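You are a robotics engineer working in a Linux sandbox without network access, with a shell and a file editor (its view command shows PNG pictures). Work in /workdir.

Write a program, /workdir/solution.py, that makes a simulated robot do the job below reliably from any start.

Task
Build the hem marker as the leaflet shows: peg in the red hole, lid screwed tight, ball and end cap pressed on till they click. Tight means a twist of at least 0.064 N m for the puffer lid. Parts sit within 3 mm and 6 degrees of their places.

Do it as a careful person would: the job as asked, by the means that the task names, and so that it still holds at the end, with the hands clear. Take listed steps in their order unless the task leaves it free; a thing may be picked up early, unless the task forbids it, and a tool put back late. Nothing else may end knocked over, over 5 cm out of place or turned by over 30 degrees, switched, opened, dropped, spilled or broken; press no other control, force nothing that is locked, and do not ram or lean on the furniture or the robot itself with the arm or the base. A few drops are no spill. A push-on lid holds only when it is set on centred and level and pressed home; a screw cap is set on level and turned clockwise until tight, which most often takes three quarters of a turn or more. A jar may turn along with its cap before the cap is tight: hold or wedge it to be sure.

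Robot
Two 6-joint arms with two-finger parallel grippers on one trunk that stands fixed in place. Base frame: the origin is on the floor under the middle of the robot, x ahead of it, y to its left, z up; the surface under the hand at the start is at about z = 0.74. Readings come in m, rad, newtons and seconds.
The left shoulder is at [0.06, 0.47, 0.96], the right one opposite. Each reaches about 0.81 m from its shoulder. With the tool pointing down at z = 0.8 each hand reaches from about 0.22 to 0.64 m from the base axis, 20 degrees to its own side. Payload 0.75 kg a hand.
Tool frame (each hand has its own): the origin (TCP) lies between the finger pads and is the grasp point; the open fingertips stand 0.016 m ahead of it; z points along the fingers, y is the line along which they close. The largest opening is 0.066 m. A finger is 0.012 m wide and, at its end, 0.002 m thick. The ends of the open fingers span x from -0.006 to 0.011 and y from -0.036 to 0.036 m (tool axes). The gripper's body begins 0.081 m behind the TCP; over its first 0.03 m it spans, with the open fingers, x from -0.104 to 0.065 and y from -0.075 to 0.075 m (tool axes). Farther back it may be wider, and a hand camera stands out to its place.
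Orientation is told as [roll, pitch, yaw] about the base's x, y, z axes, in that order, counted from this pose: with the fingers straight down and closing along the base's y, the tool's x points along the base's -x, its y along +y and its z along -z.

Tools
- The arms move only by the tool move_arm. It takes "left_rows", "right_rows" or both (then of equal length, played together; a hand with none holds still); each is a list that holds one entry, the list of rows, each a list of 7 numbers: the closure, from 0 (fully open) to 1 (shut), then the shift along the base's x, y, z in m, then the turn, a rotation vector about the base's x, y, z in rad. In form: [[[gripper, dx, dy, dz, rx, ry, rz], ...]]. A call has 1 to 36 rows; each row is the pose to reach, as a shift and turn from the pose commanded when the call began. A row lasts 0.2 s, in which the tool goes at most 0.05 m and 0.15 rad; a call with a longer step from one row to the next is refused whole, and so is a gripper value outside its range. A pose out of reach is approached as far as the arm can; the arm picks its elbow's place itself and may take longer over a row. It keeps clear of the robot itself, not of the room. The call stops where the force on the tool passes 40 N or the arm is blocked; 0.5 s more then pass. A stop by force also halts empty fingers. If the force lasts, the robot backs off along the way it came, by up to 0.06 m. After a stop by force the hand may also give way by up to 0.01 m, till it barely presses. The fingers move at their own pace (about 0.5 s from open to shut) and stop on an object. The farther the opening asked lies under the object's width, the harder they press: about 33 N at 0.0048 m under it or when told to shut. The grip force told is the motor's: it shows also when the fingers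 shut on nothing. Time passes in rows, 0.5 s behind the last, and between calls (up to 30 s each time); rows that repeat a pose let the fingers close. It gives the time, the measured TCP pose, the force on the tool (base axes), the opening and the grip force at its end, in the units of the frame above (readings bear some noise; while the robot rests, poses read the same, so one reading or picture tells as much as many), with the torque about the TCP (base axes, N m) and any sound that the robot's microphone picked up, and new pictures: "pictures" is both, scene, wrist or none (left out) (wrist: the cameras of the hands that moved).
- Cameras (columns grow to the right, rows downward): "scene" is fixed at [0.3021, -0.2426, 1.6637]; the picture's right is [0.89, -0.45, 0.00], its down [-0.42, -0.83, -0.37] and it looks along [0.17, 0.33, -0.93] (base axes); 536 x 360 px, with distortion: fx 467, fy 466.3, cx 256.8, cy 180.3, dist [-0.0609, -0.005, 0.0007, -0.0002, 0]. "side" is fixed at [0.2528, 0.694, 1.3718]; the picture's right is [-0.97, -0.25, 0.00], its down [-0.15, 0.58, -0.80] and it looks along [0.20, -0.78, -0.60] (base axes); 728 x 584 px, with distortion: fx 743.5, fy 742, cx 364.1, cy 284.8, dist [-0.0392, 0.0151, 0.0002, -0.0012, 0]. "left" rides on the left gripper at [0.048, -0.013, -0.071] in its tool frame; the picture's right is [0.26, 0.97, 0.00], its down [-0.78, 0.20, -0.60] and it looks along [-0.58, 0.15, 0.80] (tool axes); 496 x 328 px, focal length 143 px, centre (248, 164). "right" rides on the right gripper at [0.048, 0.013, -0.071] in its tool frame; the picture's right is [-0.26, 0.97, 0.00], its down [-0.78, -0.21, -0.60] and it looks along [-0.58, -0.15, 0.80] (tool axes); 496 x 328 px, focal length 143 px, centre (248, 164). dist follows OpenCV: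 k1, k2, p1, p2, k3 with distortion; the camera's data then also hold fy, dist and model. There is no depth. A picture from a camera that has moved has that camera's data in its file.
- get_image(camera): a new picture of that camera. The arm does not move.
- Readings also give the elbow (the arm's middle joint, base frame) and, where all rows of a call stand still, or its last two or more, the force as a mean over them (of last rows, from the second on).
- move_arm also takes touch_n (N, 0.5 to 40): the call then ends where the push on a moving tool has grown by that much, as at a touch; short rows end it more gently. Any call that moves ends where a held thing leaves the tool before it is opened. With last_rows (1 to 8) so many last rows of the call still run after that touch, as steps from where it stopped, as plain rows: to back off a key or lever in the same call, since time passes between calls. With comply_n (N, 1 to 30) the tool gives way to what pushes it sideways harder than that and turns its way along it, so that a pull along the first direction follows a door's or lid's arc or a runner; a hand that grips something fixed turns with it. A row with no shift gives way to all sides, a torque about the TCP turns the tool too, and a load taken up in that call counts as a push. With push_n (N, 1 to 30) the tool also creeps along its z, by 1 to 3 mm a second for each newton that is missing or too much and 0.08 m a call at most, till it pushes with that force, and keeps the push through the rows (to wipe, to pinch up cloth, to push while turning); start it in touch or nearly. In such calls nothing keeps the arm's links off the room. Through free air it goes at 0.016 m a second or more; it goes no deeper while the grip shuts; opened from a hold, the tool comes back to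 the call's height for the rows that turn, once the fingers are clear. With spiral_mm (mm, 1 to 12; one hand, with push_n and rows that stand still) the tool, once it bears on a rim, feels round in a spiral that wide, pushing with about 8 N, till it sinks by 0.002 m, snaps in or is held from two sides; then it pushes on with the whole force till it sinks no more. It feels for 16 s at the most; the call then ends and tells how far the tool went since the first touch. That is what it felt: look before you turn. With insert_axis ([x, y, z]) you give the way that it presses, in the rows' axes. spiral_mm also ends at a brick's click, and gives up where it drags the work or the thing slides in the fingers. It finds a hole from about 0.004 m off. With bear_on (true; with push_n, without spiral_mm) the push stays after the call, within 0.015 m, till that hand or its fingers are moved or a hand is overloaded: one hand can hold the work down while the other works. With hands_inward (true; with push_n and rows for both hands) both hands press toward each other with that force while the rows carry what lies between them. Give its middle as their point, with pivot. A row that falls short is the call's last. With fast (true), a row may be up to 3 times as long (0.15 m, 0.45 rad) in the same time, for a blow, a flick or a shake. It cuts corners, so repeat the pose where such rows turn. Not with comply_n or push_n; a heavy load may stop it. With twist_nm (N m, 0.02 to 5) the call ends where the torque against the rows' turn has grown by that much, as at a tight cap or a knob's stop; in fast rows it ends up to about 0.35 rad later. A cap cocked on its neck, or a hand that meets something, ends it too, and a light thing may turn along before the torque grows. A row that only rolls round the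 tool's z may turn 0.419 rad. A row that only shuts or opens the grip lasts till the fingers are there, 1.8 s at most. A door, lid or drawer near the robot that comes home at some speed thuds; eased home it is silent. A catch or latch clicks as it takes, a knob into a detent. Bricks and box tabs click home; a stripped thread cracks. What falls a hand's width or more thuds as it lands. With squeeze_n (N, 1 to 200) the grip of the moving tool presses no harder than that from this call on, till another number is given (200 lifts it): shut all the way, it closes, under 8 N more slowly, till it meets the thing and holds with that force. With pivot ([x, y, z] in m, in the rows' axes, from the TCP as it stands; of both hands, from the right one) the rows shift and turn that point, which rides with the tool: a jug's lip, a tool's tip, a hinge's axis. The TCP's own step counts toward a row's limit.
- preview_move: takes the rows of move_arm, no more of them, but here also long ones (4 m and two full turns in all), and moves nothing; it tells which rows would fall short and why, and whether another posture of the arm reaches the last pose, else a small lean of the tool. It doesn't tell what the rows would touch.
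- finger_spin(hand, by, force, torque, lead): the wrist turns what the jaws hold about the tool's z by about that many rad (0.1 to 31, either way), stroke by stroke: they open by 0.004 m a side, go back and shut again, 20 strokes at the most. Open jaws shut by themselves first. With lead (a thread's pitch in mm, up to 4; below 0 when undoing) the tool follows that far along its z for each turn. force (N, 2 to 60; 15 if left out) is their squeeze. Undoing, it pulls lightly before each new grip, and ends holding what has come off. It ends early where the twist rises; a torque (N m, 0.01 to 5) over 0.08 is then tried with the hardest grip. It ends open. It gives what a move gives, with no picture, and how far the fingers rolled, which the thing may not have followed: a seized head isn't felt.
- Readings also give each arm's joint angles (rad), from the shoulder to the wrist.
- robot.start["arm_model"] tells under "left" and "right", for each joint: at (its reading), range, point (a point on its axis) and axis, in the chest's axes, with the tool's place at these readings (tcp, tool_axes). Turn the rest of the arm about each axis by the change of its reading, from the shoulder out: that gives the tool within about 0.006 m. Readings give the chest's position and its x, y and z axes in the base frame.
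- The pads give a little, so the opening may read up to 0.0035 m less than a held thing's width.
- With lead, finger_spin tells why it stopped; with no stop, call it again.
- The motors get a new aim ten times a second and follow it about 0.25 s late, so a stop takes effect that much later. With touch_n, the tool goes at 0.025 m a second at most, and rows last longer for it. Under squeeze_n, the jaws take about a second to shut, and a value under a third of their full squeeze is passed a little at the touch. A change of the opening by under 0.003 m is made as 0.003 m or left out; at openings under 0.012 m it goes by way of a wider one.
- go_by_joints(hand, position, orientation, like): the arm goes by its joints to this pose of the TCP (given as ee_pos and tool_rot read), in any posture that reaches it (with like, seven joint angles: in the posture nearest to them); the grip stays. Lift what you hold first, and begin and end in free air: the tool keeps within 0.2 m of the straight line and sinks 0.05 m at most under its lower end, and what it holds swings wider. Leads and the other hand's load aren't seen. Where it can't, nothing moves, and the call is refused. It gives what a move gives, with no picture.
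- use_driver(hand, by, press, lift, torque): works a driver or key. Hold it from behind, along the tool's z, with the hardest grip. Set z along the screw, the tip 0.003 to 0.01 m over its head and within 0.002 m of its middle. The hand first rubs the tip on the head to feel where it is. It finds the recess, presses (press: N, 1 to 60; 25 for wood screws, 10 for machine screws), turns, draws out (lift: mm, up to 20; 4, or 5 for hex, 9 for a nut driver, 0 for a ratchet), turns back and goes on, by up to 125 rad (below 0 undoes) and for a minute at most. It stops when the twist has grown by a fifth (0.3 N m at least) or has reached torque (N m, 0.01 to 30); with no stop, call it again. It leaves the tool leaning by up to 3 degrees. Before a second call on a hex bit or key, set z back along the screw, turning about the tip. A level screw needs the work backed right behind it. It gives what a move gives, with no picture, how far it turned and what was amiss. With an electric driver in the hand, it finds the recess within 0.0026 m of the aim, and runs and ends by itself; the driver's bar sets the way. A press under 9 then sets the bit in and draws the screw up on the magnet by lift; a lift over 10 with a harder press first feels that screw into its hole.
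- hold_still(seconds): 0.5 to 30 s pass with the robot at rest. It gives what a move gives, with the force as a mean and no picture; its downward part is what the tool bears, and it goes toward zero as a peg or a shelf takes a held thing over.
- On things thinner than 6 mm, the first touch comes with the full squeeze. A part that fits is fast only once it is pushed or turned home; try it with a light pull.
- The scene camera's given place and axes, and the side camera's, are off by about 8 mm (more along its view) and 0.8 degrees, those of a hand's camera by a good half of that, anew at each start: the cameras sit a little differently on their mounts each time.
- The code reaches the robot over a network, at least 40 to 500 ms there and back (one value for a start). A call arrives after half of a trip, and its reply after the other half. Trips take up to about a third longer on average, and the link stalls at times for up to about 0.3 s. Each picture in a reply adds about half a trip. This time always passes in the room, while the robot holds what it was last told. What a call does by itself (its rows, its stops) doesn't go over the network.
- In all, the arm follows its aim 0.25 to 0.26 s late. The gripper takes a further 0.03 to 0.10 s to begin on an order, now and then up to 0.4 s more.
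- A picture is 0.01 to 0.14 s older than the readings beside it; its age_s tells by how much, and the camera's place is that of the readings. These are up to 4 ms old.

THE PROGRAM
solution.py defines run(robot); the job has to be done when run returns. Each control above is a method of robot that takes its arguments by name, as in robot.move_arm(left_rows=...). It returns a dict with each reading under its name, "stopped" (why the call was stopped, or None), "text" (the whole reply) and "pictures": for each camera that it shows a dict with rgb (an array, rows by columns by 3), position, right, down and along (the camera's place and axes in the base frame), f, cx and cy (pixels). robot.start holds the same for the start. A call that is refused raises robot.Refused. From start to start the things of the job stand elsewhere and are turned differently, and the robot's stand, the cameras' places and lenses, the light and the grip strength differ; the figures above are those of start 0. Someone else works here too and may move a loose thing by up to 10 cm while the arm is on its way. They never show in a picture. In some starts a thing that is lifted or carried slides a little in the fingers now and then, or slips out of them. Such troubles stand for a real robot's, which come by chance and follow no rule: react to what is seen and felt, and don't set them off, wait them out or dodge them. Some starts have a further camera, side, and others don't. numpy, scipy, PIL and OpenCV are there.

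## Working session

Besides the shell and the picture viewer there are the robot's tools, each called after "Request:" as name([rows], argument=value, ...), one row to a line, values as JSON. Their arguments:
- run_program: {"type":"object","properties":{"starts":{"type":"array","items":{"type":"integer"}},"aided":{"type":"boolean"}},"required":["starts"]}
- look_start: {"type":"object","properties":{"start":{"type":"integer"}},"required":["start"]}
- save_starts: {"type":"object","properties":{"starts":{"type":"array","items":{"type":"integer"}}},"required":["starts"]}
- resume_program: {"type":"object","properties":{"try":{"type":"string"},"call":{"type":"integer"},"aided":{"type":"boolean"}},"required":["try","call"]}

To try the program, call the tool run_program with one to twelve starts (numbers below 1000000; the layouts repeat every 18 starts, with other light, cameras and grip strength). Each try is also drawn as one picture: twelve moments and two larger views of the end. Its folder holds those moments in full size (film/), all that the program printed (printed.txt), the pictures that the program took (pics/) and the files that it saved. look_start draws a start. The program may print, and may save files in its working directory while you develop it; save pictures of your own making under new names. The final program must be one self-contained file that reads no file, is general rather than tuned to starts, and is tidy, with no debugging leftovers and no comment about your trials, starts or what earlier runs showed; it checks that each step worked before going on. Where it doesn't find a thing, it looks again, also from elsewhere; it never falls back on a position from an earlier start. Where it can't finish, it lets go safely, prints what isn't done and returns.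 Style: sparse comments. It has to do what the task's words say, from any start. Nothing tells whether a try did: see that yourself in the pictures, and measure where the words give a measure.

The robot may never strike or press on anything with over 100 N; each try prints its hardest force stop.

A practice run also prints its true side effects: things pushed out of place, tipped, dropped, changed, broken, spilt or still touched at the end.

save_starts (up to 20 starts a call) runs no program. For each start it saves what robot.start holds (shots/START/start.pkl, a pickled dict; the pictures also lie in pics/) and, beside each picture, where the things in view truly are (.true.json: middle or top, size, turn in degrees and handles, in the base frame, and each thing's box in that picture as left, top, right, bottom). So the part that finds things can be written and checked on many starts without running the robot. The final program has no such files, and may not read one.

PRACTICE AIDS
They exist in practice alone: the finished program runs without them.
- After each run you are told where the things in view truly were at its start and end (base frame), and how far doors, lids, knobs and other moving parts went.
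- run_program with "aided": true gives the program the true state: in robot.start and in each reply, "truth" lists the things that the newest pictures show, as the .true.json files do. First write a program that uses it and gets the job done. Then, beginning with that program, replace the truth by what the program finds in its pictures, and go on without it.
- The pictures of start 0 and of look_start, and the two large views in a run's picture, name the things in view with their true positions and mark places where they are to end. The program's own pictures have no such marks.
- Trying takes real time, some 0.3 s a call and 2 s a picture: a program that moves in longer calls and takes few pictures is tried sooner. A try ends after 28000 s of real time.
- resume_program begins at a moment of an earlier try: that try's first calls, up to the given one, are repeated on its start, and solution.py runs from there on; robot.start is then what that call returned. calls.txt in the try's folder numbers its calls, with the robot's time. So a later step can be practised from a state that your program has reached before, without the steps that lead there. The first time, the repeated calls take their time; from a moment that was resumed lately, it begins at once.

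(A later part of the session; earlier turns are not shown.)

```bash
cd /workdir && cat src/h_workshop.py
```

```text
# ---------------------------------------------------------------- moving and looking

class Workshop:
    """The robot with what it believes of the things on the table."""

    def __init__(self, robot):
        self.robot, self.belief, start = robot, Belief(), robot.start
        self.arms = [Arm(self.belief, start, side) for side in ('left', 'right')]
        self.cameras = {arm.side: arm.camera for arm in self.arms}
        self.cameras['scene'] = Camera(self.belief, camera_pose(start['pictures']['scene']), 9, 0.7)
        self.lenses = start['pictures']
        self.parts = {name: Part(self.belief, name, kind) for name, kind in make_kinds().items()}
        rule, ball = self.parts['rule'], self.parts['ball']
        rule.lying, ball.lying = shifted(rule.kind.rest(-EY), EZ * 14 * MM), ball.kind.rest((-1, 0, 0.35))
        rule.kind.rests = [rule.lying, rule.kind.rest(-EY), rule.kind.rest(EX)]
        self.parts['foot'].kind.rests = [self.parts['foot'].lying]
        self.ground, self.views, self.rng = None, [], np.random.default_rng(0)

    def other(self, arm):
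        return self.arms[arm is self.arms[0]]

    def room(self, arm=None, without=()):
        """The surroundings of an arm; with none given, the table and its things alone."""
        bulks = [(part.kind.bulk, part.world()) for part in self.parts.values()
                 if part.placed() and not any(map(part.rides_on, [*without, *(a.hand for a in self.arms)]))]
        return Room(self.ground, bulks + (self.other(arm).bulks() if arm else []))

    def note(self, reply, driven, free=True):
        for arm in self.arms:
            arm.note(reply, arm is driven, free or arm is not driven)
        if driven.held and any(sound in reply['text'] for sound in ('click', 'snap')):
            driven.held.clicked = True
        return reply

    def play(self, arm, aims, rest=1, free=True, **options):
        """Sends aims as rows, in as many calls as it takes, unless one is stopped."""
        path = [arm.aim]
        for aim in aims:
            steps = 1
            while arm.stride(np.linspace(path[-1], aim, steps + 1)).max() > 1:
                steps += 1
            path += list(np.linspace(path[-1], aim, steps + 1)[1:])
        path = path[1:] + path[-1:] * rest
        while True:
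            rows = np.array([offset(arm.kinematics.tool(arm.aim), T) for T in arm.kinematics.tool(path[:36])])
            rows = rows[np.maximum.accumulate(norm(rows[:, 3:])) < 2.2]
            order = {arm.side + '_rows': [[[float(arm.closure), *row] for row in rows.tolist()]]}
            reply = self.robot.move_arm(**order, **options)
            arm.aim, path = path[len(rows) - 1], path[len(rows):]
            self.note(reply, arm, free)
            if arm.held and arm.width < arm.grasp.width / 2:
                self.lose(arm)
            if reply['stopped'] or not path:
                return reply

    def let_go(self, arm):
        part, arm.held = arm.held, None
        part.attach(None)

    def lose(self, arm):
        part = arm.held
        self.let_go(arm)
        part.known, part.sure, part.lying = False, False, None
        raise Trouble(f'the {part.name} slipped out of the fingers')

    def anchor(self, arm, aim):
        """Sets the aim outright: rows only shift it, and a stop leaves it unknown."""
        like = np.zeros(7)
        like[JOINTS] = arm.kinematics.sign * (aim - arm.kinematics.zero)
        reply = self.robot.go_by_joints(hand=arm.side, like=like.tolist(), **told_pose(arm.kinematics.tool(aim)))
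        arm.aim, arm.adrift = aim, False
        self.note(reply, arm, False)

    def follow(self, arm, path, **options):
        if arm.adrift:
            self.relax(arm)
        reply = self.play(arm, arm.aims_along(path), **options)
        if reply['stopped'] and options.get('free', True):
            raise Trouble(f'the {arm.side} arm was stopped: {reply["stopped"]}')
        return reply

    def travel(self, arm, T, width=None, pace=0.75):
        """Goes to a pose by a free way."""
        if width is not None:
            arm.closure = np.clip(1 - width / FULL_WIDTH, 0, 1)
        stops = self.room(arm).route(arm, arm.hand.solve(T)[0], max(arm.width, width or 0))
        self.follow(arm, np.vstack([arm.eased(pair, pace) for pair in zip(stops, stops[1:])]))

    def glide(self, arm, T, pace=0.15, **options):
        """Goes to a pose in a straight line."""
        line = np.vstack([arm.hand.angles, arm.hand.follow([blend(arm.hand.T, T, t) for t in np.linspace(0, 1, 7)[1:]])])
        lo, hi = arm.kinematics.limits + arm.hand.fault[:6]
        if np.abs(np.diff(line, axis=0)).max() > 0.7 or (np.abs(line.clip(lo, hi) - line) > 0.05).any():
            raise Trouble(f'no straight way for the {arm.side} arm')
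        return self.follow(arm, arm.eased(line, pace), **options)

    def grip(self, arm, width, rest=3, **options):
        arm.closure = np.clip(1 - width / FULL_WIDTH, 0, 1)
        return self.play(arm, arm.aim[None], rest, False, **options)

    def relax(self, arm):
        aim = arm.hand.q + arm.band(arm.hand.q).mean(0)
        if arm.adrift:
            with suppress(self.robot.Refused):
                return self.anchor(arm, aim)
        self.play(arm, [aim], free=False)

    def lean(self, arm, aim):
        return self.play(arm, arm.eased([arm.aim, aim], 0.2), 3, False)

    def park(self, arm):
        if norm(offset(arm.hand.T, arm.home)[:3]) > 0.05 and not arm.held:
            self.travel(arm, arm.home)

    def bodies(self, camera):
        found = [Body(part.kind.shape, part, fitted=bool(part.kind.grasps)) for part in self.parts.values() if part.placed()]
        return found + [body for arm in self.arms for body in arm.screens(arm.camera is camera)]

    def view(self, name):
        table = self.ground.GRID[self.ground.green][::7] if self.ground else Ground.GRID[95:140:2, 175:275:2].reshape(-1, 3)
        return View(self.robot.get_image(camera=name)['pictures'][name], self.cameras[name], self.bodies(self.cameras[name]), table)

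    def look(self, *names):
        """Corrects the belief by new pictures, and searches them for what is not where it was."""
        for part in self.parts.values():
            if part.seat:
                part.rattle(0.7)
        self.views = [self.view(name) for name in names]
        memory = self.belief.memory()
        self.refit()
        lost = [part for part in self.loose() if part.known and self.seen(part)[0] < 0.55 and self.seen(part)[1] > part.kind.bulk.radius * 600]
        if lost:
            self.belief.recall(memory)
            for part in lost:
                part.known = False
            self.refit()
        self.find_missing()

    def verify(self, part, play, *cameras):
        """Looks at a part and, unless it fits well, searches a wider play for it; returns how well it fits."""
        before = self.belief.memory()
        self.look(*cameras)
        quality, after = self.seen(part)[0], self.belief.memory()
        if quality < 0.7:
            self.belief.recall(before)
            hunt(self.views, part, play)
            part.loosen(play / 5)
            self.refit()
            if self.seen(part)[0] > quality + 0.1:
                return self.seen(part)[0]
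            self.belief.recall(after)
        return quality

    def loose(self):
        return [self.parts[name] for name in SEARCH_ORDER if not self.parts[name].parent]

    def refit(self):
        for view in self.views:
            view.bodies = self.bodies(view.camera)
        self.outlines = self.belief.fit(self.views)

    def seen(self, part):
        """How well a part's outlines met the last pictures, and how long they are."""
        mine = [outline for outline in self.outlines if outline.body.node is part]
        weights = np.array([outline.weight.sum() for outline in mine])
        return (weights @ [outline.quality() for outline in mine] / weights.sum(), weights.sum()) if mine else (0.0, 0.0)

    # ---- finding things

    def survey(self):
        for arm in self.arms:
            self.anchor(arm, arm.kinematics.solve(arm.home)[0])
        self.views = [self.view('scene')]
        self.ground = Ground(self.views[0])
        self.find_leaflet(self.views[0])
        self.find_missing()
        for arm in self.arms:
            for k, T in enumerate(self.lookouts(arm)[:2]):
                self.travel(arm, T)
                if k == 0:
                    self.calibrate(arm)
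                self.look(arm.side)
            self.park(arm)
        self.overview()
        self.ground = Ground(self.views[0])
        self.find_leaflet(self.views[0])
        self.locate(self.parts['rule'])
        self.parts['rest'].put(self.parts['rule'].world() @ at(0, 20, 95) @ about(0, np.pi / 2))
        self.parts['rest'].known = True

    def overview(self):
        """Looks from above with the free hands out of the way, and searches anew for what is in doubt."""
        for arm in self.arms:
            self.park(arm)
        for part in self.loose():
            part.known &= part.sure
        self.look('scene')

    def locate(self, part):
        """Looks from the hands for a part that the overview did not show."""
        for arm in self.arms:
            for T in self.lookouts(arm):
                if not (part.known or arm.held) and self.room().clearance(arm, arm.hand.solve(T[None])[0], FULL_WIDTH) > 0.01:
                    with suppress(Trouble):
                        self.park(self.other(arm))
                        self.travel(arm, T, FULL_WIDTH)
                        self.look(arm.side)
        if not part.known:
            raise Trouble(f'the {part.name} is not to be seen')

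    @staticmethod
    def lookouts(arm):
        side = np.sign(arm.home[1, 3])
        return [frame((x, y * side, z), turn(EZ * yaw * side) @ turn(-EY * lean) @ DOWN) for x, y, z, yaw, lean in (
            (0.36, 0.17, 0.93, -0.3, 0.0), (0.47, 0.24, 0.9, -1.5, 0.3), (0.42, 0.1, 0.9, 0.5, 0.1), (0.42, 0.12, 0.9, -2.2, -0.3))]

    def calibrate(self, arm):
        """Finds how the hand's camera sits from how it shows the fingers."""
        views = []
        for width in (20 * MM, 42 * MM, FULL_WIDTH):
            self.grip(arm, width, 4)
            views.append(self.view(arm.side))
            views[-1].bodies = [Body(shape, arm.hand, T, grow=0) for side, (bulk, T) in zip((1, -1), arm.fingers())
                                for shape in (bulk.shape, screw_holes(side))]
        axes = arm.hand.T[:3, :3]
        hunt(views, arm.camera, arm.camera.play((10, 10, 15), 0, axes), 4000)
        for view in views:
            view.bodies[0].fitted = view.bodies[2].fitted = False
        hunt(views, arm.camera, arm.camera.play((3, 3, 5), 0, axes), 5000)
        for view in views:
            view.bodies[0].fitted = view.bodies[2].fitted = True
        arm.camera.loosen(arm.camera.play(0.5, 0.25), afresh=True)
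        holes = [outline.quality() for outline in self.belief.fit(views) if isinstance(outline.shape[0], Mark)]
        arm.camera.loosen(arm.camera.play((0.3, 0.3, 0.4 if sum(holes) > 3.5 else 3), 0.05, arm.camera.world()[:3, :3]))

    def find_leaflet(self, view):
        leaflet, ground = self.parts['leaflet'], self.ground
        x, y = ground.GRID[..., 0], ground.GRID[..., 1]
        paper = ground.seen(view, view.like('white')) > 0.5
        paper &= (x > x[ground.top].min() + 0.18) & (y > y[ground.top].min()) & (y < y[ground.top].max() - 0.01)
        _, label, stats, _ = cv2.connectedComponentsWithStats(cv2.morphologyEx(paper.astype(np.uint8), cv2.MORPH_CLOSE, np.ones((3, 3))))
        if len(stats) < 2:
            raise Trouble('the leaflet is not in view')
        paper = label == 1 + np.argmax(stats[1:, cv2.CC_STAT_AREA])
        edge = x[np.argmax(paper.sum(1) * ground.CELL > 0.2), 0]
        ends = np.percentile(y[paper & (np.abs(x - edge - 0.012) < 0.01)], (1, 99))
        leaflet.put(frame((edge, ends.mean(), TABLE)))
        leaflet.known, bodies = True, view.bodies
        view.bodies = [Body(leaflet.kind.shape, leaflet)] + [body for body in bodies if body.node is not leaflet]
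        hunt([view], leaflet, leaflet.play((15, 30, 0), (0, 0, 3)))
        view.bodies[0].fitted = False

    def find_missing(self):
        found = [part for part in self.loose() if not part.known and self.find(part)]
        if any([self.turn_about(part) for part in self.loose() if part.known and len(part.kind.twins)]) or found:
            self.refit()
        for part in found:
            part.sure |= self.views[0].camera is self.cameras['scene'] and self.seen(part)[0] > 0.6

    def details(self, part, T):
        """How plainly the part's coloured details show where a pose puts them."""
        outlines = [Outline(view, part.kind.details, T) for view in self.views]
        return sum(outline.slide(4) * ramp(outline.weight.sum(), 0, 10) for outline in outlines)

    def turn_about(self, part):
        """Takes a twin pose if the details show there rather than where they should."""
        if part.proof > 1.5:
            return False
        own, *twins = [self.details(part, T) for T in (part.T, *part.T @ part.kind.twins)]
        part.proof += own - max(twins)
        if part.proof > -0.15:
            return False
        part.T, part.proof = part.T @ part.kind.twins[np.argmax(twins)], -part.proof
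        part.loosen(part.sliding(6, 3), afresh=True)
        return True

    def guesses(self, view, kind, rests):
        """Poses on the table at which a part's outline fits patches of its colour, with how well."""
        like, found = view.like(kind.colour) * view.unexplained(), []
        size = (sum(getattr(piece, 'volume', 0) for piece in kind.shape) ** (1 / 3)) / self.ground.CELL
        eye = view.camera.world()[:3, 3]
        for rest in rests:
            middle = apply(rest, kind.weight_centre)
            top = self.ground.seen(view, like, middle[2] - TABLE) * self.ground.top
            blobs = cv2.GaussianBlur(top, (0, 0), 0.4 * size) - 0.6 * cv2.GaussianBlur(top, (0, 0), 1.2 * size)
            if kind.bulk.radius > 0.08:
                blobs = cv2.GaussianBlur(top, (0, 0), 1.5 * size) * 3
            peaks = np.argwhere((blobs == cv2.dilate(blobs, np.ones((7, 7)))) & (blobs > max(0.08, 0.45 * blobs.max())))
            turns = 1 if kind.round and abs(rest[2, 2]) > 0.99 else int(np.clip(kind.bulk.radius / (2.2 * MM), 16, 40))
            for i, j in sorted(peaks, key=lambda peak: -blobs[tuple(peak)])[:3]:
                spot = np.r_[self.ground.GRID[i, j, :2], middle[2]]
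                scale = view.f[0] / norm(spot - eye)
                for T in frame(spot) @ about(2, np.arange(turns) * 2 * np.pi / turns) @ shifted(rest, -middle):
                    outline = Outline(view, kind.shape, T)
                    score = outline.slide(max(3, scale * (6 * MM + 0.2 * kind.bulk.radius)))
                    if score > 0.1:
                        uv = view.project(spot) + outline.target[0] - outline.uv[0]
                        ray = view.camera.world()[:3, :3] @ np.r_[(uv - view.c) / view.f, 1]
                        found.append((score, shifted(T, eye + ray * (spot[2] - eye[2]) / ray[2] - spot)))
        return sorted(found, key=lambda guess: -guess[0])

    def trials(self, part, poses):
        """Fits each pose that could lie on the table to the colours; returns the scores and poses."""
        room, kind, tried = self.room(without=[part]), part.kind, []
        for T in poses:
            middle, beside = apply(T, kind.weight_centre), room.beside(apply(T, kind.skin)).min()
            afloat = apply(T, kind.bulk.corners)[:, 2].min() > TABLE + 9 * MM and beside > 9 * MM and self.parts['rest'].known
            if self.ground.lookup(self.ground.inset, middle) > 6 * MM and room.beside(middle) > 0 and beside > -8 * MM and not afloat:
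                part.put(T)
                tried.append((hunt(self.views, part, part.sliding(6, 9) * (1, 1, 0, 0, 0, 1), 300), part.T))
        return tried

    def merit(self, part, T):
        """How well the edges and the details would fit."""
        memory = self.belief.memory()
        self.settle_on(part, T)
        self.refit()
        merit = self.seen(part)[0] + (0.5 * self.details(part, part.T) / len(self.views) if len(part.kind.twins) else 0)
        self.belief.recall(memory)
        return merit

    @staticmethod
    def settle_on(part, T):
        part.put(T)
        part.loosen(part.sliding(25, 8), afresh=True)
        if part.name == 'ball' or part.lying is None:
            part.loosen(part.play((0, 0, 1.5 * (part.name == 'rule')), 3, pivot=apply(T, part.kind.weight_centre)))

    def find(self, part):
        """Searches the last pictures for a loose part: where it was, lying as it lay, or lying in any way."""
        before, lying = part.T, [] if part.lying is None else [part.lying]
        tried = []
        for rests, handicap in ((lying, 0), (part.kind.rests, 0.1 * len(lying))):
            if max([score for score, _ in tried] + [0]) < 0.45:
                self.assume(part, False)
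                poses = [T for view in self.views for _, T in self.guesses(view, part.kind, rests)[:3 + 2 * len(rests)]]
                self.assume(part, True)
                tried += [(score - handicap, T) for score, T in self.trials(part, poses + [before] * (rests is lying))]
        tried, rivals = sorted(tried, key=lambda one: -one[0]), []
        for score, T in tried:
            if score > max(0.22, tried[0][0] - 0.12) and all(part.kind.apart(T, other) for _, other in rivals):
                rivals.append((score, T))
        if len(rivals) > 1:
            rivals = sorted(rivals[:4], key=lambda one: -one[0] - self.merit(part, one[1]))
        part.T, part.known = before, bool(rivals)
        if rivals and part.kind.apart(rivals[0][1], before):
            self.settle_on(part, rivals[0][1])
            part.sure, part.proof = False, 0.0
        elif rivals:
            part.loosen(part.sliding(5, 4))
        return part.known

    def assume(self, part, known):
        part.known = known
        for view in self.views:
            view.bodies = self.bodies(view.camera)


SEARCH_ORDER = ('foot', 'rule', 'ball', 'puffer', 'slider', 'lid', 'cartridge', 'cap', 'peg')
```

```bash
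cd /workdir && cat src/f_arm.py src/g_planning.py src/d_kinematics.py
```

```text
# ---------------------------------------------------------------- arms

FULL_WIDTH = 66 * MM


class Arm:
    """An arm with its hand and camera. Its joints sag and stick, so the aims lead the wanted angles."""
    SAG = np.array([0, -2.7, -2.5, -6, -6.5, 0]) * 1e-3
    GIVE = np.array([7, 7, 7, 18, 19, 40]) * 1e-3

    def __init__(self, belief, start, side):
        self.side, self.kinematics = side, Kinematics(start, side)
        self.hand = Hand(belief, self.kinematics, self.kinematics.read(start, side))
        mount = inv(read_pose(start, side)) @ camera_pose(start['pictures'][side])
        self.camera = Camera(belief, mount, 4.5, 0.3, self.hand)
        self.aim, self.width, self.closure = self.hand.q, start[side + '_width'], 0.0
        self.extra, self.run = np.zeros((2, 6)), np.zeros(6)
        self.held = self.grasp = self.source = None
        self.adrift = True
        self.home = frame((0.28, 1.04 * self.kinematics.shoulder[1], 1.04), DOWN)

    def band(self, q):
        """The least and the most by which the aim can differ from angles at rest."""
        load = self.kinematics.load(q)
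        half = np.array([4.5, 1.5 + 1.5 * abs(load[1]), 7, 2.4, 1.3, 5]) * 1e-3
        return np.sort(self.SAG * load + np.array([-half, half]) + self.extra, axis=0)

    def aims_along(self, path):
        q, aim, aims, self.run = self.hand.q, self.aim, [], np.zeros(6)
        for goal in map(self.hand.reading, path):
            lo, hi = self.band(goal)
            step = (goal - q) * (np.abs(goal - q) > 4e-4)
            aim = np.where(step != 0, goal + np.where(step > 0, hi, lo), np.clip(aim, q + lo, q + hi))
            if not aims:
                aims.append(aim - step)
            q, self.run = q + step, self.run * (self.run * step >= 0) + step
            aims.append(aim)
        return np.array(aims)

    def slope(self, point):
        return lever(frame(self.hand.T[:3, 3]), point) @ self.kinematics.jacobian(self.hand.angles)

    def lead(self, force, point):
        """By how much the aims must lead for the hand to push with a force at a point."""
        return self.GIVE * (force @ self.slope(point)[:3])

    def sway(self, point):
        """The angles per shift of a point on the hand, sparing the joints that stick most."""
        lo, hi = self.band(self.hand.q)
        J = self.slope(point) * np.r_[1, 1, 1, [0.04] * 3][:, None]
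        return np.linalg.solve(J.T @ J + np.diag(2 * (hi - lo)) ** 2, J[:3].T)

    def eased(self, path, pace):
        """Angles for each row along a path, starting and ending gently."""
        path = np.array(path)
        steps = np.linspace(0, len(path) - 1, 25)
        dense = np.array([np.interp(steps, range(len(path)), joint) for joint in path.T]).T
        cost = np.r_[0, np.cumsum(self.stride(dense) + 1e-9)]
        marks = ease(int(1.5 * cost[-1] / pace) + 2) * cost[-1]
        return np.array([np.interp(marks, cost, joint) for joint in dense.T]).T

    def stride(self, angles):
        """The steps between angles as shares of the longest row."""
        T = self.kinematics.tool(angles)
        turning = np.arccos(np.clip(((T[1:, :3, :3] * T[:-1, :3, :3]).sum((1, 2)) - 1) / 2, -1, 1))
        joints = np.abs(np.diff(angles, axis=0)).max(1)
        return np.max([norm(np.diff(T[:, :3, 3], axis=0)) / 0.048, turning / 0.145, joints / 0.2], axis=0)

    def note(self, reply, driven, free):
        """Takes new readings, and learns from how the joints followed through free air."""
        q = self.kinematics.read(reply, self.side)
        if driven and reply['stopped']:
            self.aim, self.adrift = q, True
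        elif driven and free:
            self.extra += 0.2 * np.clip(self.aim - q - self.band(q), -0.008, 0.008) * [self.run < -0.006, self.run > 0.006]
        self.hand.arrive(q, 0.0 if free else 1.0)
        self.width = reply[self.side + '_width']

    def hold(self):
        """The grasp as it turned out."""
        return Grasp(inv(self.held.T), self.grasp.width, self.grasp.point, 0.0, self.grasp.fits, 1.0)

    def fingers(self, width=None):
        return [(FINGERS[side], frame(EY * side * (self.width if width is None else width) / 2)) for side in (1, -1)]

    def bulks(self, angles=None):
        links = self.hand.links(self.hand.angles if angles is None else angles)
        found = [(PALM, links[6]), (FOREARM, links[2])] + [(bulk, links[6] @ T) for bulk, T in self.fingers()]
        return found + ([(self.held.kind.bulk, links[6] @ self.held.T)] if self.held else [])

    def screens(self, own):
        """The bodies with which it hides things from a camera."""
        links = inv(self.hand.T) @ self.hand.links(self.hand.angles)
        found = [Body(bulk.shape, self.hand, T, False, (1.2 if own else 2.5) * MM) for bulk, T in self.fingers()]
        if not own:
            found += [Body(shape, self.hand, links[k], False, 4 * MM) for shape, k in ((PALM.shape, 6), (FOREARM.shape, 2), (UPPER_ARM, 1))]
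        return found

    def strain(self, T, caution=7.0):
        """Angles for tool poses and how awkward they are; infinite where out of reach."""
        angles, reach = self.hand.solve(T)
        q, (lo, hi) = angles - self.hand.fault[:6], self.kinematics.limits
        spare = np.minimum(q - lo, hi - q).min(-1)
        cost = 2 * ramp(reach, 0.52, 0.578) ** 2 + 2 * ramp(q[..., 4], 0.65, 0.22) ** 2 + ramp(spare, 0.4, 0.05) ** 2
        risk = np.max([ramp(reach, 0.575, 0.587), ramp(q[..., 4], 0.24, 0.16), ramp(q[..., 4], 1.93, 2.03), ramp(spare, 0.06, 0.02)], axis=0)
        return angles, np.where(risk < 1, cost + caution * risk, np.inf)


def ease(steps):
    t = np.arange(1, steps + 1) / steps
    return t * t * (3 - 2 * t)


# ---------------------------------------------------------------- planning

class Ground:
    """The tables seen from above: where the green top lies, and how high unknown things beside it may stand."""
    CELL, CORNER = 4 * MM, np.array([0.0, -0.9])
    GRID = np.dstack([*(np.mgrid[0:250, 0:450] * CELL + CORNER[:, None, None]), np.full((250, 450), TABLE)])

    def __init__(self, view):
        self.green, self.bare = np.zeros((2,) + self.GRID.shape[:2], bool)
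        self.add(view)

    def seen(self, view, image, height=0.0):
        Xc = apply(inv(view.camera.world()), self.GRID + EZ * height)
        uv = view.pixels(Xc)
        return sample(image, uv) * (view.inside(uv, 2) & (Xc[..., 2] > 0.03))

    def add(self, view):
        def patches(colour):
            return cv2.morphologyEx((self.seen(view, view.like(colour)) > 0.5).astype(np.uint8), cv2.MORPH_OPEN, np.ones((5, 5)))

        _, label, stats, _ = cv2.connectedComponentsWithStats(patches('table') | self.green)
        if len(stats) < 2:
            raise Trouble('the green table is not in view')
        self.green = label == 1 + np.argmax(stats[1:, cv2.CC_STAT_AREA])
        self.bare |= cv2.erode(patches('wood'), np.ones((3, 3))) > 0
        self.top = cv2.fillConvexPoly(np.zeros(label.shape, np.uint8), cv2.convexHull(cv2.findNonZero(self.green.astype(np.uint8))), 1) > 0
        self.inset = distance_transform_edt(self.top) * self.CELL
        x, y = self.GRID[..., 0], self.GRID[..., 1]
        unknown = (y < y[self.top].min()) & (x > x[self.top].min() - 0.03) & ~self.bare
        self.height = TABLE - 2.5 * MM + np.clip(3 * distance_transform_edt(unknown) * self.CELL - 0.02, 0, 0.125)
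        self.height[(x < 0.17) & (np.abs(y) < 0.7)] = 0.88
        self.height[x > 0.78] = 1.3

    def cells(self, X):
        return ((X[..., :2] - self.CORNER) / self.CELL + 0.5).astype(int)

    def lookup(self, grid, X):
        cells = self.cells(X)
        return grid.take(np.ravel_multi_index((cells[..., 0], cells[..., 1]), grid.shape, mode='clip'))


class Room:
    """What an arm has to keep clear of."""

    def __init__(self, ground, bulks):
        self.ground, self.bulks = ground, bulks

    def distance(self, X):
        return np.minimum(X[..., 2] - self.ground.lookup(self.ground.height, X), self.beside(X))

    def beside(self, X):
        flat = X.reshape(-1, 3)
        room = np.full(len(flat), 0.05)
        for bulk, T in self.bulks:
            corners = apply(T, bulk.corners)
            lo, hi = corners.min(0) - bulk.pad, corners.max(0) + bulk.pad
            near = np.nonzero((flat[:, 2] < hi[2]) & (flat[:, 2] > lo[2]))[0]
            for k in (1, 0):
                value = flat[near, k]
                near = near[(value > lo[k]) & (value < hi[k])]
            room[near] = np.minimum(room[near], bulk.distance(apply(inv(T), flat[near])))
        return room.reshape(X.shape[:-1])

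    def clearance(self, arm, angles, width, load=None):
        """For each set of angles, how far the hand, its load and the forearm stay from everything."""
        points, margin, out = hand_points(0), HAND_MARGIN, []
        spread = np.r_[np.zeros(len(PALM_SKIN)), np.repeat([0.5, -0.5], len(FINGER_SKIN))]
        if load is not None:
            points, margin, spread = np.vstack([points, load]), *(np.pad(v, (0, len(load))) for v in (margin, spread))
        margin, width = np.r_[margin, np.full(len(FOREARM_SKIN), 0.01)], np.broadcast_to(width, len(angles))
        for k in range(0, len(angles), 200):
            links = arm.hand.links(angles[k:k + 200]).swapaxes(-1, -2)
            local = points + np.multiply.outer(width[k:k + 200], np.outer(spread, EY))
            X = np.hstack([P @ links[:, j, :3, :3] + links[:, j, 3:, :3] for P, j in ((local, 6), (FOREARM_SKIN, 2))])
            out.append((self.distance(X) - margin).min(1))
        return np.concatenate(out + [np.zeros(0)])

    def judge(self, arm, ways, widths, caution):
        """The cost of short ways of the tool (..., poses, 4, 4), by reach and by room; widths are per pose."""
        angles, cost = arm.strain(ways, caution)
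        steady = (np.abs(np.diff(angles, axis=-2)) < 1.3).all((-1, -2))
        cost = np.where(steady, (cost.max(-1) + cost[..., 0]) / 2, np.inf)
        widths, least = np.broadcast_to(widths, angles.shape[:-1]), np.full(cost.shape, np.inf)
        for k in range(ways.shape[-3]):
            alive = np.isfinite(cost) & (least > 0.5 * MM)
            least[alive] = np.minimum(least[alive], self.clearance(arm, angles[alive, k], widths[alive, k]))
        return np.where(least > 0.5 * MM, cost + 1.5 * ramp(least, 9 * MM, 3 * MM) ** 2 + caution * ramp(least, 3.3 * MM, 0.5 * MM), np.inf)

    def route(self, arm, goal, width):
        """Sets of angles that lead from where the arm is to the goal in straight, free steps."""
        load = apply(arm.held.T, arm.held.kind.skin) if arm.held else None
        ends, rng = np.array([arm.hand.angles, goal]), np.random.default_rng(0)
        tools, room = arm.hand.tool(ends), self.clearance(arm, ends, width, load)
        if room[1] < -3 * MM:
            raise Trouble(f'no room for the {arm.side} hand')
        drawn, cost = arm.strain(np.array([shifted(T @ at(0, 0, -back), EZ * up * MM) for T in tools
                                           for back, up in ((50, 0), (0, 50), (50, 50), (0, 110), (90, 90))]))
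        raised = [end - np.eye(6)[1] * lift for end in ends for lift in (0.12, 0.3, 0.5)]
        mixed = ends[0] + (ends[1] - ends[0]) * rng.uniform(0, 1, (30, 6)) + rng.uniform([-.4, -.7, 0, 0, 0, 0], [.4, 0, .6, 0, .3, 0], (30, 6))
        stops = np.vstack([drawn[cost < 5], raised, mixed, arm.hand.solve(arm.home)[0]])
        stops = stops[(stops > arm.kinematics.limits[0] + 0.1).all(1) & (stops < arm.kinematics.limits[1] - 0.1).all(1) & (stops[:, 4] < 1.95)]
        stops = np.vstack([ends, stops[self.clearance(arm, stops, width, load) > 10 * MM]])
        length = norm((stops[:, None] - stops) * (0.55, 0.55, 0.4, 0.2, 0.25, 0.11))
        weight, tried = length + 0.05, set()
        while True:
            total, before = dijkstra(weight, indices=0, return_predecessors=True)
            if np.isinf(total[1]):
                raise Trouble(f'no free way for the {arm.side} arm')
            chain = [1]
            while chain[0]:
                chain.insert(0, before[chain[0]])
            for i, j in [edge for edge in zip(chain, chain[1:]) if edge not in tried]:
                tried |= {(i, j), (j, i)}
                angles = np.linspace(stops[i], stops[j], int(length[i, j] / (10 * MM)) + 3)
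                gone = norm(arm.hand.tool(angles)[:, None, :3, 3] - tools[:, :3, 3])
                if (self.clearance(arm, angles, width, load) < (room - 2.5 * MM + 0.12 * gone).min(1).clip(max=10 * MM)).any():
                    weight[i, j] = weight[j, i] = np.inf
                    break
            else:
                return stops[chain]


# ---------------------------------------------------------------- kinematics

JOINTS = [0, 1, 3, 4, 5, 6]
JOINT_AXES = (2, 1, 1, 0, 1, 0)
DOWN = np.diag([-1., 1., -1.])
FLANGE = frame(R=np.array([[0., 0, 1], [0, 1, 0], [-1, 0, 0]]))


def read_pose(reply, side):
    roll, pitch, yaw = reply[side + '_tool_rot']
    return frame(reply[side + '_ee_pos'], (about(2, yaw) @ about(1, pitch) @ about(0, roll))[:3, :3] @ DOWN)


def told_pose(T):
    M = T[:3, :3] @ DOWN
    angles = [np.arctan2(M[2, 1], M[2, 2]), np.arctan2(-M[2, 0], np.hypot(*M[2, 1:])), heading(M[:, 0])]
    return {'position': T[:3, 3].tolist(), 'orientation': [float(a) for a in angles]}


class Kinematics:
    """An arm as its motors report it. Angles: azimuth, shoulder, elbow, forearm roll, wrist bend, hand roll."""

    def __init__(self, start, side):
        model, chest = start['arm_model'][side], np.round(start['chest position'], 2)
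        point = np.array(model['point'])[JOINTS] + chest
        tool = frame(np.array(model['tcp']) + chest, np.array(model['tool_axes']).T)
        self.shoulder = point[1]
        self.upper, self.fore, self.hand = np.linalg.norm(np.diff([*point[[1, 2, 4]], tool[:3, 3]], axis=0), axis=1)
        at = np.array(model['at'])[JOINTS]
        q = self.solve(tool)[0]
        if at[4] < 0:
            q = self.flipped(q)
        self.sign = np.sign((self.axes(self.links(q)) * np.array(model['axis'])[JOINTS]).sum(1))
        self.zero = wrap(q - self.sign * at)
        self.limits = np.sort(self.zero + self.sign * np.array(model['range'])[JOINTS].T, axis=0)

    @staticmethod
    def flipped(q):
        return np.r_[q[:3], wrap(q[3] + np.pi), -q[4], wrap(q[5] + np.pi)]

    def links(self, q):
        """The frames of the six links and of the tool."""
        q = np.asarray(q, float)
        T, out = frame(self.shoulder), []
        for k, length in enumerate((0, 0, self.upper, 0, self.fore, 0)):
            T = T @ frame((length, 0, 0)) @ about(JOINT_AXES[k], q[..., k])
            out.append(T)
        return np.stack(out + [T @ frame((self.hand, 0, 0)) @ FLANGE], -3)

    def tool(self, q):
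        return self.links(q)[..., 6, :, :]

    @staticmethod
    def axes(links):
        return links[range(6), :3, JOINT_AXES]

    def jacobian(self, q):
        links = self.links(q)
        axes = self.axes(links)
        return np.vstack([np.cross(axes, links[6, :3, 3] - links[:6, :3, 3]).T, axes.T])

    def solve(self, T):
        """Angles for tool poses, elbow up and wrist bent forward, and the wrist's distance from the shoulder."""
        d = T[..., :3, 3] - self.hand * T[..., :3, 2] - self.shoulder
        a, b, r = self.upper, self.fore, np.linalg.norm(d, axis=-1)
        azimuth = np.arctan2(d[..., 1], d[..., 0])
        shoulder = -np.arcsin(d[..., 2] / r) - np.arccos(np.clip((a * a + r * r - b * b) / (2 * a * r), -1, 1))
        elbow = np.arccos(np.clip((r * r - a * a - b * b) / (2 * a * b), -1, 1))
        M = about(1, -shoulder - elbow) @ about(2, -azimuth) @ T @ FLANGE.T
        return np.stack([azimuth, shoulder, elbow, np.arctan2(M[..., 1, 0], -M[..., 2, 0]),
                         np.arccos(np.clip(M[..., 0, 0], -1, 1)), np.arctan2(M[..., 0, 1], M[..., 0, 2])], -1), r

    def read(self, reply, side):
        """The angles that agree best with the joint readings and the tool pose reading."""
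        q = self.zero + self.sign * np.array(reply[side + '_joint angles'])[JOINTS]
        weight = 1 / np.array([0.12 * MM] * 3 + [0.9e-3] * 3)
        J = self.jacobian(q) * weight[:, None]
        miss = offset(self.tool(q), read_pose(reply, side)) * weight
        return q + np.linalg.solve(J.T @ J + np.eye(6) / 0.6e-3 ** 2, J.T @ miss)

    def load(self, q):
        """Roughly the torques that the arm's weight puts on its joints."""
        links = self.links(q)
        axes, torque = self.axes(links), np.zeros(6)
        for k, mass, at in ((1, 0.8, (0.2, 0, 0)), (2, 0.73, (0.19, 0, 0)), (4, 0.11, (0.03, 0, 0)), (6, 0.7, (-0.01, 0, -0.1))):
            n = min(k + 1, 6)
            torque[:n] += (axes[:n] * np.cross(apply(links[k], at) - links[:n, :3, 3], -9.81 * mass * EZ)).sum(1)
        return torque
```

```bash
cd /workdir && cat src/i_choices.py
```

```text
# ---------------------------------------------------------------- choosing grasps and places

REGRASP = 2.5
NOTCH = 15 * DEG
SETTINGS = {'rule': [-EY], 'peg': [EZ, -EX], 'ball': [EZ, (-1, 0, 0.35)]}


class Mate:
    """A part's place on its host, how deep it goes from where its tip enters, and how it slumps and plays there."""

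    def __init__(self, name, host, home, depth, play, tip=0, drop=0, slump=(0, 0, 0), clicks=False):
        self.name, self.host, self.home, self.play, self.clicks = name, host, home, play, clicks
        self.depth, self.drop, self.tip, self.way = depth * MM, drop * MM, EZ * tip * MM, EZ if tip else -EZ
        self.slump = turned(np.eye(4), np.array(slump) * DEG, apply(home, EZ * play[2] * MM))

    def pose(self, out):
        return self.home @ frame(-self.way * out)


MATES = [Mate('rule', 'foot', at(-20, 0, 5.2), 33.8, ((0.2, 0.2, 0.4), (0.7, 0.7, 0.8), 17)),
         Mate('peg', 'rule', at(0, -23.9, 74.1) @ about(0, -np.pi / 2), 24.2, ((0.3, 0.3, 1.2), 2, 24), tip=42.3, slump=(4.5, 0, 0)),
         Mate('slider', 'rule', at(0, 0, 78.1), 112.2, ((0.2, 0.2, 0.7), (0.8, 1, 1), 20), slump=(0, 1, 0)),
         Mate('puffer', 'slider', at(58.1, 0, 3.2), 16.1, ((0.3, 0.3, 0.4), (0.7, 0.7, 1.3), 3)),
         Mate('cartridge', 'puffer', at(0, 0, 8), 35.4, ((0.5, 0.5, 0.6), 1.2, 20), drop=7),
         Mate('lid', 'puffer', at(0, 0, 34.8), 8.6, ((0.2, 0.2, 0.6), 0.7, 5), drop=4.5),
         Mate('ball', 'lid', at(0, 0, 20.2), 7.8, ((0.2, 0.2, 1), 1, 5), clicks=True),
         Mate('cap', 'rule', at(0, 0, 191), 7, ((0.2, 0.2, 1), 1, 5), clicks=True)]
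PEG, POKES = MATES[1], list(make_pokes())


def opening(width):
    return np.minimum(width + 14 * MM, FULL_WIDTH)


def tools_of(grasps):
    return np.array([g.T for g in grasps]), np.array([g.width for g in grasps]), np.array([g.cost for g in grasps])


class Planner(Workshop):
    setbacks = 0

    def pick_costs(self, arm, part, poses, grasps):
        """The cost of taking up or setting down a part, for each pose and grasp."""
        local, width, extra = tools_of(grasps)
        G = poses[..., None, :, :] @ local
        slant = np.abs(G[..., 2, 1])
        level = slant < 0.2 + 0.65 * part.kind.slants.max()
        cost, G = np.full(level.shape, np.inf), G[level]
        ways = np.stack([G, G @ at(0, 0, -45), G @ at(0, 0, -20), shifted(G, EZ * 0.03)], 1)
        width = np.broadcast_to(opening(width), level.shape)[level][:, None]
        cost[level] = self.room(without=[part]).judge(arm, ways, width, grasps[0].caution)
        return cost + extra + slant

    def fit_costs(self, arm, mate, grasps):
        """The cost of fitting a part, for each turn about its axis and grasp; and the turns."""
        part, host = self.parts[mate.name], self.parts[mate.host].world()
        local, width, extra = tools_of(grasps)
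        spins = about(2, -np.arange(0, 2 * np.pi - 0.01, NOTCH if part.kind.round else 7))
        G = spins[:, None] @ local
        last = host @ mate.pose(mate.drop)
        ways = [last @ G, last @ G @ at(0, 0, -40), host @ mate.pose(mate.depth + 0.02) @ G, host @ mate.pose(mate.depth / 2 + mate.drop) @ G]
        cost = self.room(without=[part]).judge(arm, np.stack(ways, 2), (width + 9 * MM)[:, None], grasps[0].caution)
        lean = np.arccos(np.clip(local[:, :3, 2] @ mate.way, -1, 1))
        return cost + extra + np.where([g.fits for g in grasps], 0.4 * lean, np.inf), spins

    def choose_touch(self, mate, grasps):
        """The cost, arm, turn and grasp for handling a part in its place."""
        arm, costs, spins = min(((arm, *self.fit_costs(arm, mate, grasps)) for arm in self.arms), key=lambda option: option[1].min())
        k, g = np.unravel_index(costs.argmin(), costs.shape)
        return costs.min(), arm, spins[k], grasps[g]

    def choose_stroke(self, grasps):
        """The cost, arm and grasp for turning the lid, the turn to start from and the stroke's span."""
        lid, (local, width, extra) = self.parts['lid'], tools_of(grasps)
        G = lid.world() @ about(2, -NOTCH * np.arange(24))[:, None] @ local
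        lean, options = np.arccos(np.clip(-local[:, 2, 2], -1, 1)), []
        for arm in self.arms:
            ways = np.stack([G, G @ at(0, 0, -40), shifted(G, -EZ * 4 * MM)], 2)
            cost = self.room(without=[lid]).judge(arm, ways, (width + 10 * MM)[:, None], grasps[0].caution)
            angles = arm.hand.solve(G)[0]
            cost = np.where(np.abs(np.roll(angles, -1, 0) - angles).max(-1) < 0.8, cost + extra + lean, np.inf)
            worst = np.maximum.accumulate([np.roll(cost, -k, 0) for k in range(9)])
            total = worst + np.array([np.inf] * 2 + [6 / k - 0.6 for k in range(2, 9)])[:, None, None]
            span, start, g = np.unravel_index(total.argmin(), total.shape)
            options.append((total.min(), arm, grasps[g], -start * NOTCH, span * NOTCH))
        return min(options, key=lambda option: option[0])

    def leeway(self, part, poses):
        """How far a part stays from other things and from the table's edge, for poses in which it lies alike."""
        ground, taken = self.ground, np.zeros(self.ground.top.shape, np.uint8)
        for bulk, T in self.room(without=[part]).bulks:
            cv2.fillConvexPoly(taken, cv2.convexHull(ground.cells(apply(T, bulk.corners))[:, ::-1].astype(np.int32)), 1)
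        free = np.minimum(distance_transform_edt(taken == 0) * ground.CELL, ground.inset - 0.012)
        skin = part.kind.skin[np.unique(np.floor(apply(poses[0], part.kind.skin)[:, :2] / 0.02), axis=0, return_index=True)[1]]
        corners = part.kind.bulk.corners[ConvexHull(apply(poses[0], part.kind.bulk.corners)[:, :2]).vertices]
        points = np.vstack([skin] + [corners + (np.roll(corners, 1, 0) - corners) * t for t in np.arange(4) / 4])
        return np.concatenate([ground.lookup(free, points @ T[:, :3, :3].swapaxes(1, 2) + T[:, None, :3, 3]).min(1)
                               for T in np.array_split(poses, len(poses) // 2000 + 1)])

    def places(self, part):
        """Where a part might be put: groups of poses that look alike, and what speaks against each."""
        kind, rng, found = part.kind, np.random.default_rng(self.setbacks), []
        for rest in map(kind.rest, SETTINGS.get(part.name, [EZ])):
            poses = about(2, rng.uniform(0, 2 * np.pi, 3000)) @ shifted(rest, -apply(rest, kind.bulk.centre) * (1, 1, 0))
            poses = shifted(poses, rng.normal((0.42, 0, 0), (0.08, 0.15, 0), (3000, 3)))
            room = self.leeway(part, poses)
            use = np.nonzero(room > 0.012)[0][:max(12000 // (len(kind.alike(rest)) * len(kind.grasps)), 14) * min(1 + self.setbacks, 3)]
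            if len(use):
                found.append((np.array([kind.alike(T) for T in poses[use]]), ramp(room[use], 0.03, 0.012) + ramp(kind.steadiness(rest), 0.5, 0.1)))
        return found

    def prospects(self, part, fits):
        """The places with the cost of going on from each, and the cost of finishing by each arm and grasp."""
        places = self.places(part)
        if not places:
            return [], fits
        handle = {arm: np.vstack([self.pick_costs(arm, part, groups, part.kind.grasps).min(1) for groups, _ in places]) for arm in self.arms}
        for _ in range(3):
            value = REGRASP + np.concatenate([cost for _, cost in places]) + np.min([(handle[arm] + fits[arm]).min(1) for arm in self.arms], axis=0)
            fits = {arm: np.minimum(fits[arm], (handle[arm] + value[:, None]).min(0)) for arm in self.arms}
        return list(zip([groups for groups, _ in places], np.split(value, np.cumsum([len(cost) for _, cost in places])))), fits

    def finishing(self, mate):
        return {arm: self.fit_costs(arm, mate, self.parts[mate.name].kind.grasps)[0].min(0) for arm in self.arms}

    def choose_pick(self, mate):
        """The cheapest arm, pose and grasp with which to begin bringing a part to its place."""
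        part = self.parts[mate.name]
        poses = part.kind.alike(part.world())
        picks, fits = {arm: self.pick_costs(arm, part, poses, part.kind.grasps) for arm in self.arms}, self.finishing(mate)
        if min((picks[arm] + fits[arm]).min() for arm in self.arms) > REGRASP + 1.5:
            fits = self.prospects(part, fits)[1]
        arm = min(self.arms, key=lambda arm: (picks[arm] + fits[arm]).min())
        total = picks[arm] + fits[arm]
        k, g = np.unravel_index(total.argmin(), total.shape)
        return total.min(), arm, poses[k], part.kind.grasps[g]

    def choose_place(self, arm, mate):
        """The cost of going on by way of the table with what an arm holds, and the place for that."""
        options = [(np.inf, None)]
        for groups, value in self.prospects(arm.held, self.finishing(mate))[0]:
            total = self.pick_costs(arm, arm.held, groups, [arm.hold()])[..., 0] + np.minimum(value, 50)[:, None]
            options.append((total.min(), groups[np.unravel_index(total.argmin(), total.shape)]))
        return min(options, key=lambda option: option[0])

    def outlook(self, site, mates):
        """Roughly the cost of the remaining steps with the foot standing at a site."""
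        memory, total = self.belief.memory(), 0.0
        self.parts['foot'].put(site)
        for mate in mates:
            part = self.parts[mate.name]
            if part.known and not part.parent:
                ups = np.vstack([part.kind.alike(part.kind.rest(up))[:, 2, :3] for up in SETTINGS.get(part.name, [EZ])])
                grasps = [g for g in part.kind.grasps if ((ups @ g.T[:3, 2] < -0.45) & (np.abs(ups @ g.T[:3, 1]) < 0.2)).any()][::3]
                picks = np.array([self.pick_costs(arm, part, part.kind.alike(part.world(), 9), grasps).min(0) for arm in self.arms])
                fits = np.array([self.fit_costs(arm, mate, grasps)[0].min(0) for arm in self.arms])
                total += min((picks + fits).min(), picks.min() + fits.min() + REGRASP + 1, 60 if mate is mates[0] else 25)
            part.parent, part.T, part.known = self.parts[mate.host], mate.home, True
            if part.name == 'lid':
                total += min(self.choose_stroke(part.kind.grasps[::2])[0], 25)
            if mate is next((one for one in mates if one not in MATES[:2])):
                total += min(self.choose_touch(PEG, POKES)[0], 25)
        self.belief.recall(memory)
        return total

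    def drags(self, poses):
        """The cost of dragging the foot between poses in one go, and the arm and grasp for each."""
        foot, xy, yaw = self.parts['foot'], poses[:, :2, 3], np.arctan2(poses[:, 1, 0], poses[:, 0, 0])
        riders = Room(self.ground, [(p.kind.bulk, p.world()) for p in self.parts.values() if p is not foot and p.rides_on(foot)])
        grasps = [g for g in foot.kind.grasps if g.cost < 0.1 and all(
            (riders.beside(apply(foot.world() @ g.T @ at(0, 0, -back), hand_points(width))) - HAND_MARGIN).min() > 3 * MM
            for back, width in ((0, g.width), (0, g.width + 0.02), (25, g.width + 0.02), (45, g.width + 0.02)))]
        if not grasps:
            raise Trouble('no way to take hold of the foot')
        handle = np.hstack([self.pick_costs(arm, foot, poses, grasps) for arm in self.arms]).astype(np.float32)
        angles = np.hstack([arm.hand.solve(poses[:, None] @ tools_of(grasps)[0])[0] for arm in self.arms]).astype(np.float32)
        i, j = np.nonzero(np.triu((norm(xy[:, None] - xy) < 0.09) & (np.abs(wrap(yaw[:, None] - yaw)) < 70 * DEG), 1))
        t = np.arange(1, 6)[:, None] / 6
        between = about(2, yaw[i] + t * wrap(yaw[j] - yaw[i]))
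        between[..., :3, 3] = poses[i, :3, 3] + t[..., None] * (poses[j, :3, 3] - poses[i, :3, 3])
        room = self.leeway(foot, np.vstack([poses[:1], between.reshape(-1, 4, 4)]))
        least, effort = room[1:].reshape(5, -1).min(0), np.maximum(handle[i], handle[j])
        for joint, most in ((3, 1.2), (5, 2.0)):
            effort[np.abs(angles[i, :, joint] - angles[j, :, joint]) > most] = np.inf
        cost, means = np.full((2, len(poses), len(poses)), np.inf)
        cost[i, j] = cost[j, i] = np.where(least >= min(room[0], 7 * MM), 1.5 + 0.5 * effort.min(1) + ramp(least, 0.016, 0.007), np.inf)
        means[i, j] = means[j, i] = effort.argmin(1)
        return cost, lambda a, b: (self.arms[int(means[a, b]) // len(grasps)], grasps[int(means[a, b]) % len(grasps)])

    def choose_drag(self, mates, site=None):
        """Where the foot had best stand, and the arm, grasp and goal of the first drag on the way there, if any."""
        foot, rng = self.parts['foot'], np.random.default_rng(self.setbacks)
        poses = shifted(about(2, rng.uniform(0, 2 * np.pi, 9000)), foot.world()[:3, 3] + rng.normal(size=(9000, 3)) * rng.uniform(0.01, 0.12, (9000, 1)) * (1, 1, 0))
        poses = poses[self.leeway(foot, poses) > 0.011]
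        poses = poses[np.sort(np.unique(np.floor(poses[:, :2, [0, 3]].reshape(-1, 4) / (0.25, 0.025, 0.25, 0.025)), axis=0, return_index=True)[1])]
        poses = np.array([foot.world(), foot.world() if site is None else site, *poses[:450]])
        cost, means = self.drags(poses)
        total, before = dijkstra(cost, indices=0, return_predecessors=True)
        best = 1
        if site is None or np.isinf(total[1]):
            yaw, cup = np.arctan2(poses[:, 1, 0], poses[:, 0, 0]), poses[:, :3] @ (0.038, 0, 0, 1)
            guess = 0.4 * total + np.min([5 * ramp(norm((cup - arm.kinematics.shoulder)[:, :2]), 0.59, 0.69) + 5 * ramp(np.abs(wrap(yaw - mid * DEG)), 0.3, 1.6)
                                          for arm, mid in zip(self.arms, (-180, -105))], axis=0)
            guess += sum(1.5 * ramp(norm((cup - part.centre())[:, :2]), 0.13, 0.06) for part in self.loose() if part is not foot)
            options, guess[:2] = [(self.outlook(poses[0], mates), 0)], np.inf
            while len(options) < 8 and np.isfinite(guess).any():
                k = guess.argmin()
                options.append((1 + 0.7 * total[k] + self.outlook(poses[k], mates), k))
                guess[norm(poses[:, :3, 3] - poses[k, :3, 3]) / 0.05 + np.abs(wrap(yaw - yaw[k])) / 0.5 < 1] = np.inf
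            best = min(options)[1]
        first = best
        while before[first] > 0:
            first = before[first]
        return poses[best], (*means(0, first), poses[first]) if best else None

    def choose_lookout(self, arm, mate, spin):
        """A pose from which the other hand best sees how a held part stands to its host."""
        eye, part, host, memory = self.other(arm), arm.held, self.parts[mate.host], self.belief.memory()
        outs = np.r_[mate.depth + 2 * MM, np.linspace(mate.depth + 0.02, mate.drop, int(mate.depth / 0.016) + 2)]
        tools = [host.world() @ mate.pose(out) @ spin @ inv(part.T) for out in outs]
        angles = arm.hand.solve(np.array(tools + [tools[-1] @ at(0, 0, -40)]))[0]
        site = apply(host.world() @ mate.pose(mate.depth), mate.tip)
        room = Room(self.ground, self.room().bulks + [bulk for q in angles for bulk in arm.bulks(q)])
        yaw, lean, roll = self.rng.uniform((-np.pi, 0, -np.pi), (np.pi, 1.7, np.pi), (3000, 3)).T
        aside = about(2, np.zeros(3000))
        aside[:, :3, 3] = -self.rng.uniform((-0.06, -0.03, 0.02), (0.055, 0.03, 0.1), (3000, 3))
        poses = frame(site) @ about(2, yaw) @ about(1, -lean) @ frame(R=DOWN) @ about(2, roll) @ aside
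        stances, strain = eye.strain(poses)
        poses, stances, strain = (v[strain < 1.2] for v in (poses, stances, strain))
        free = room.clearance(eye, stances, FULL_WIDTH) > 12 * MM
        arm.hand.arrive(arm.hand.reading(angles[0]))
        for node in (part, host):
            node.loosen(node.play(1.5, 1.5))
        start, options = self.belief.memory(), [(np.inf, None)]
        for T, q, cost in list(zip(poses[free], stances[free], strain[free]))[:45]:
            eye.hand.arrive(eye.hand.reading(q))
            outlines = [o for a in self.arms for o in Sight(self.lenses[a.side], a.camera, self.bodies(a.camera)).outlines(only=(part, host))]
            for outline in outlines:
                outline.trust = outline.weight * np.where(outline.rim, 1, 0.3)
            G = part.twist(site) - host.twist(site)
            cover = self.belief.settle(outlines, [9] * len(outlines), np.zeros(len(self.belief.cover)))
            options.append((np.log(np.diag(G @ cover @ G.T) @ (1, 1, 1, 3e-4, 3e-4, 3e-4)) + 0.3 * cost, T))
            self.belief.recall(start)
        self.belief.recall(memory)
        return min(options, key=lambda option: option[0])[1]
```

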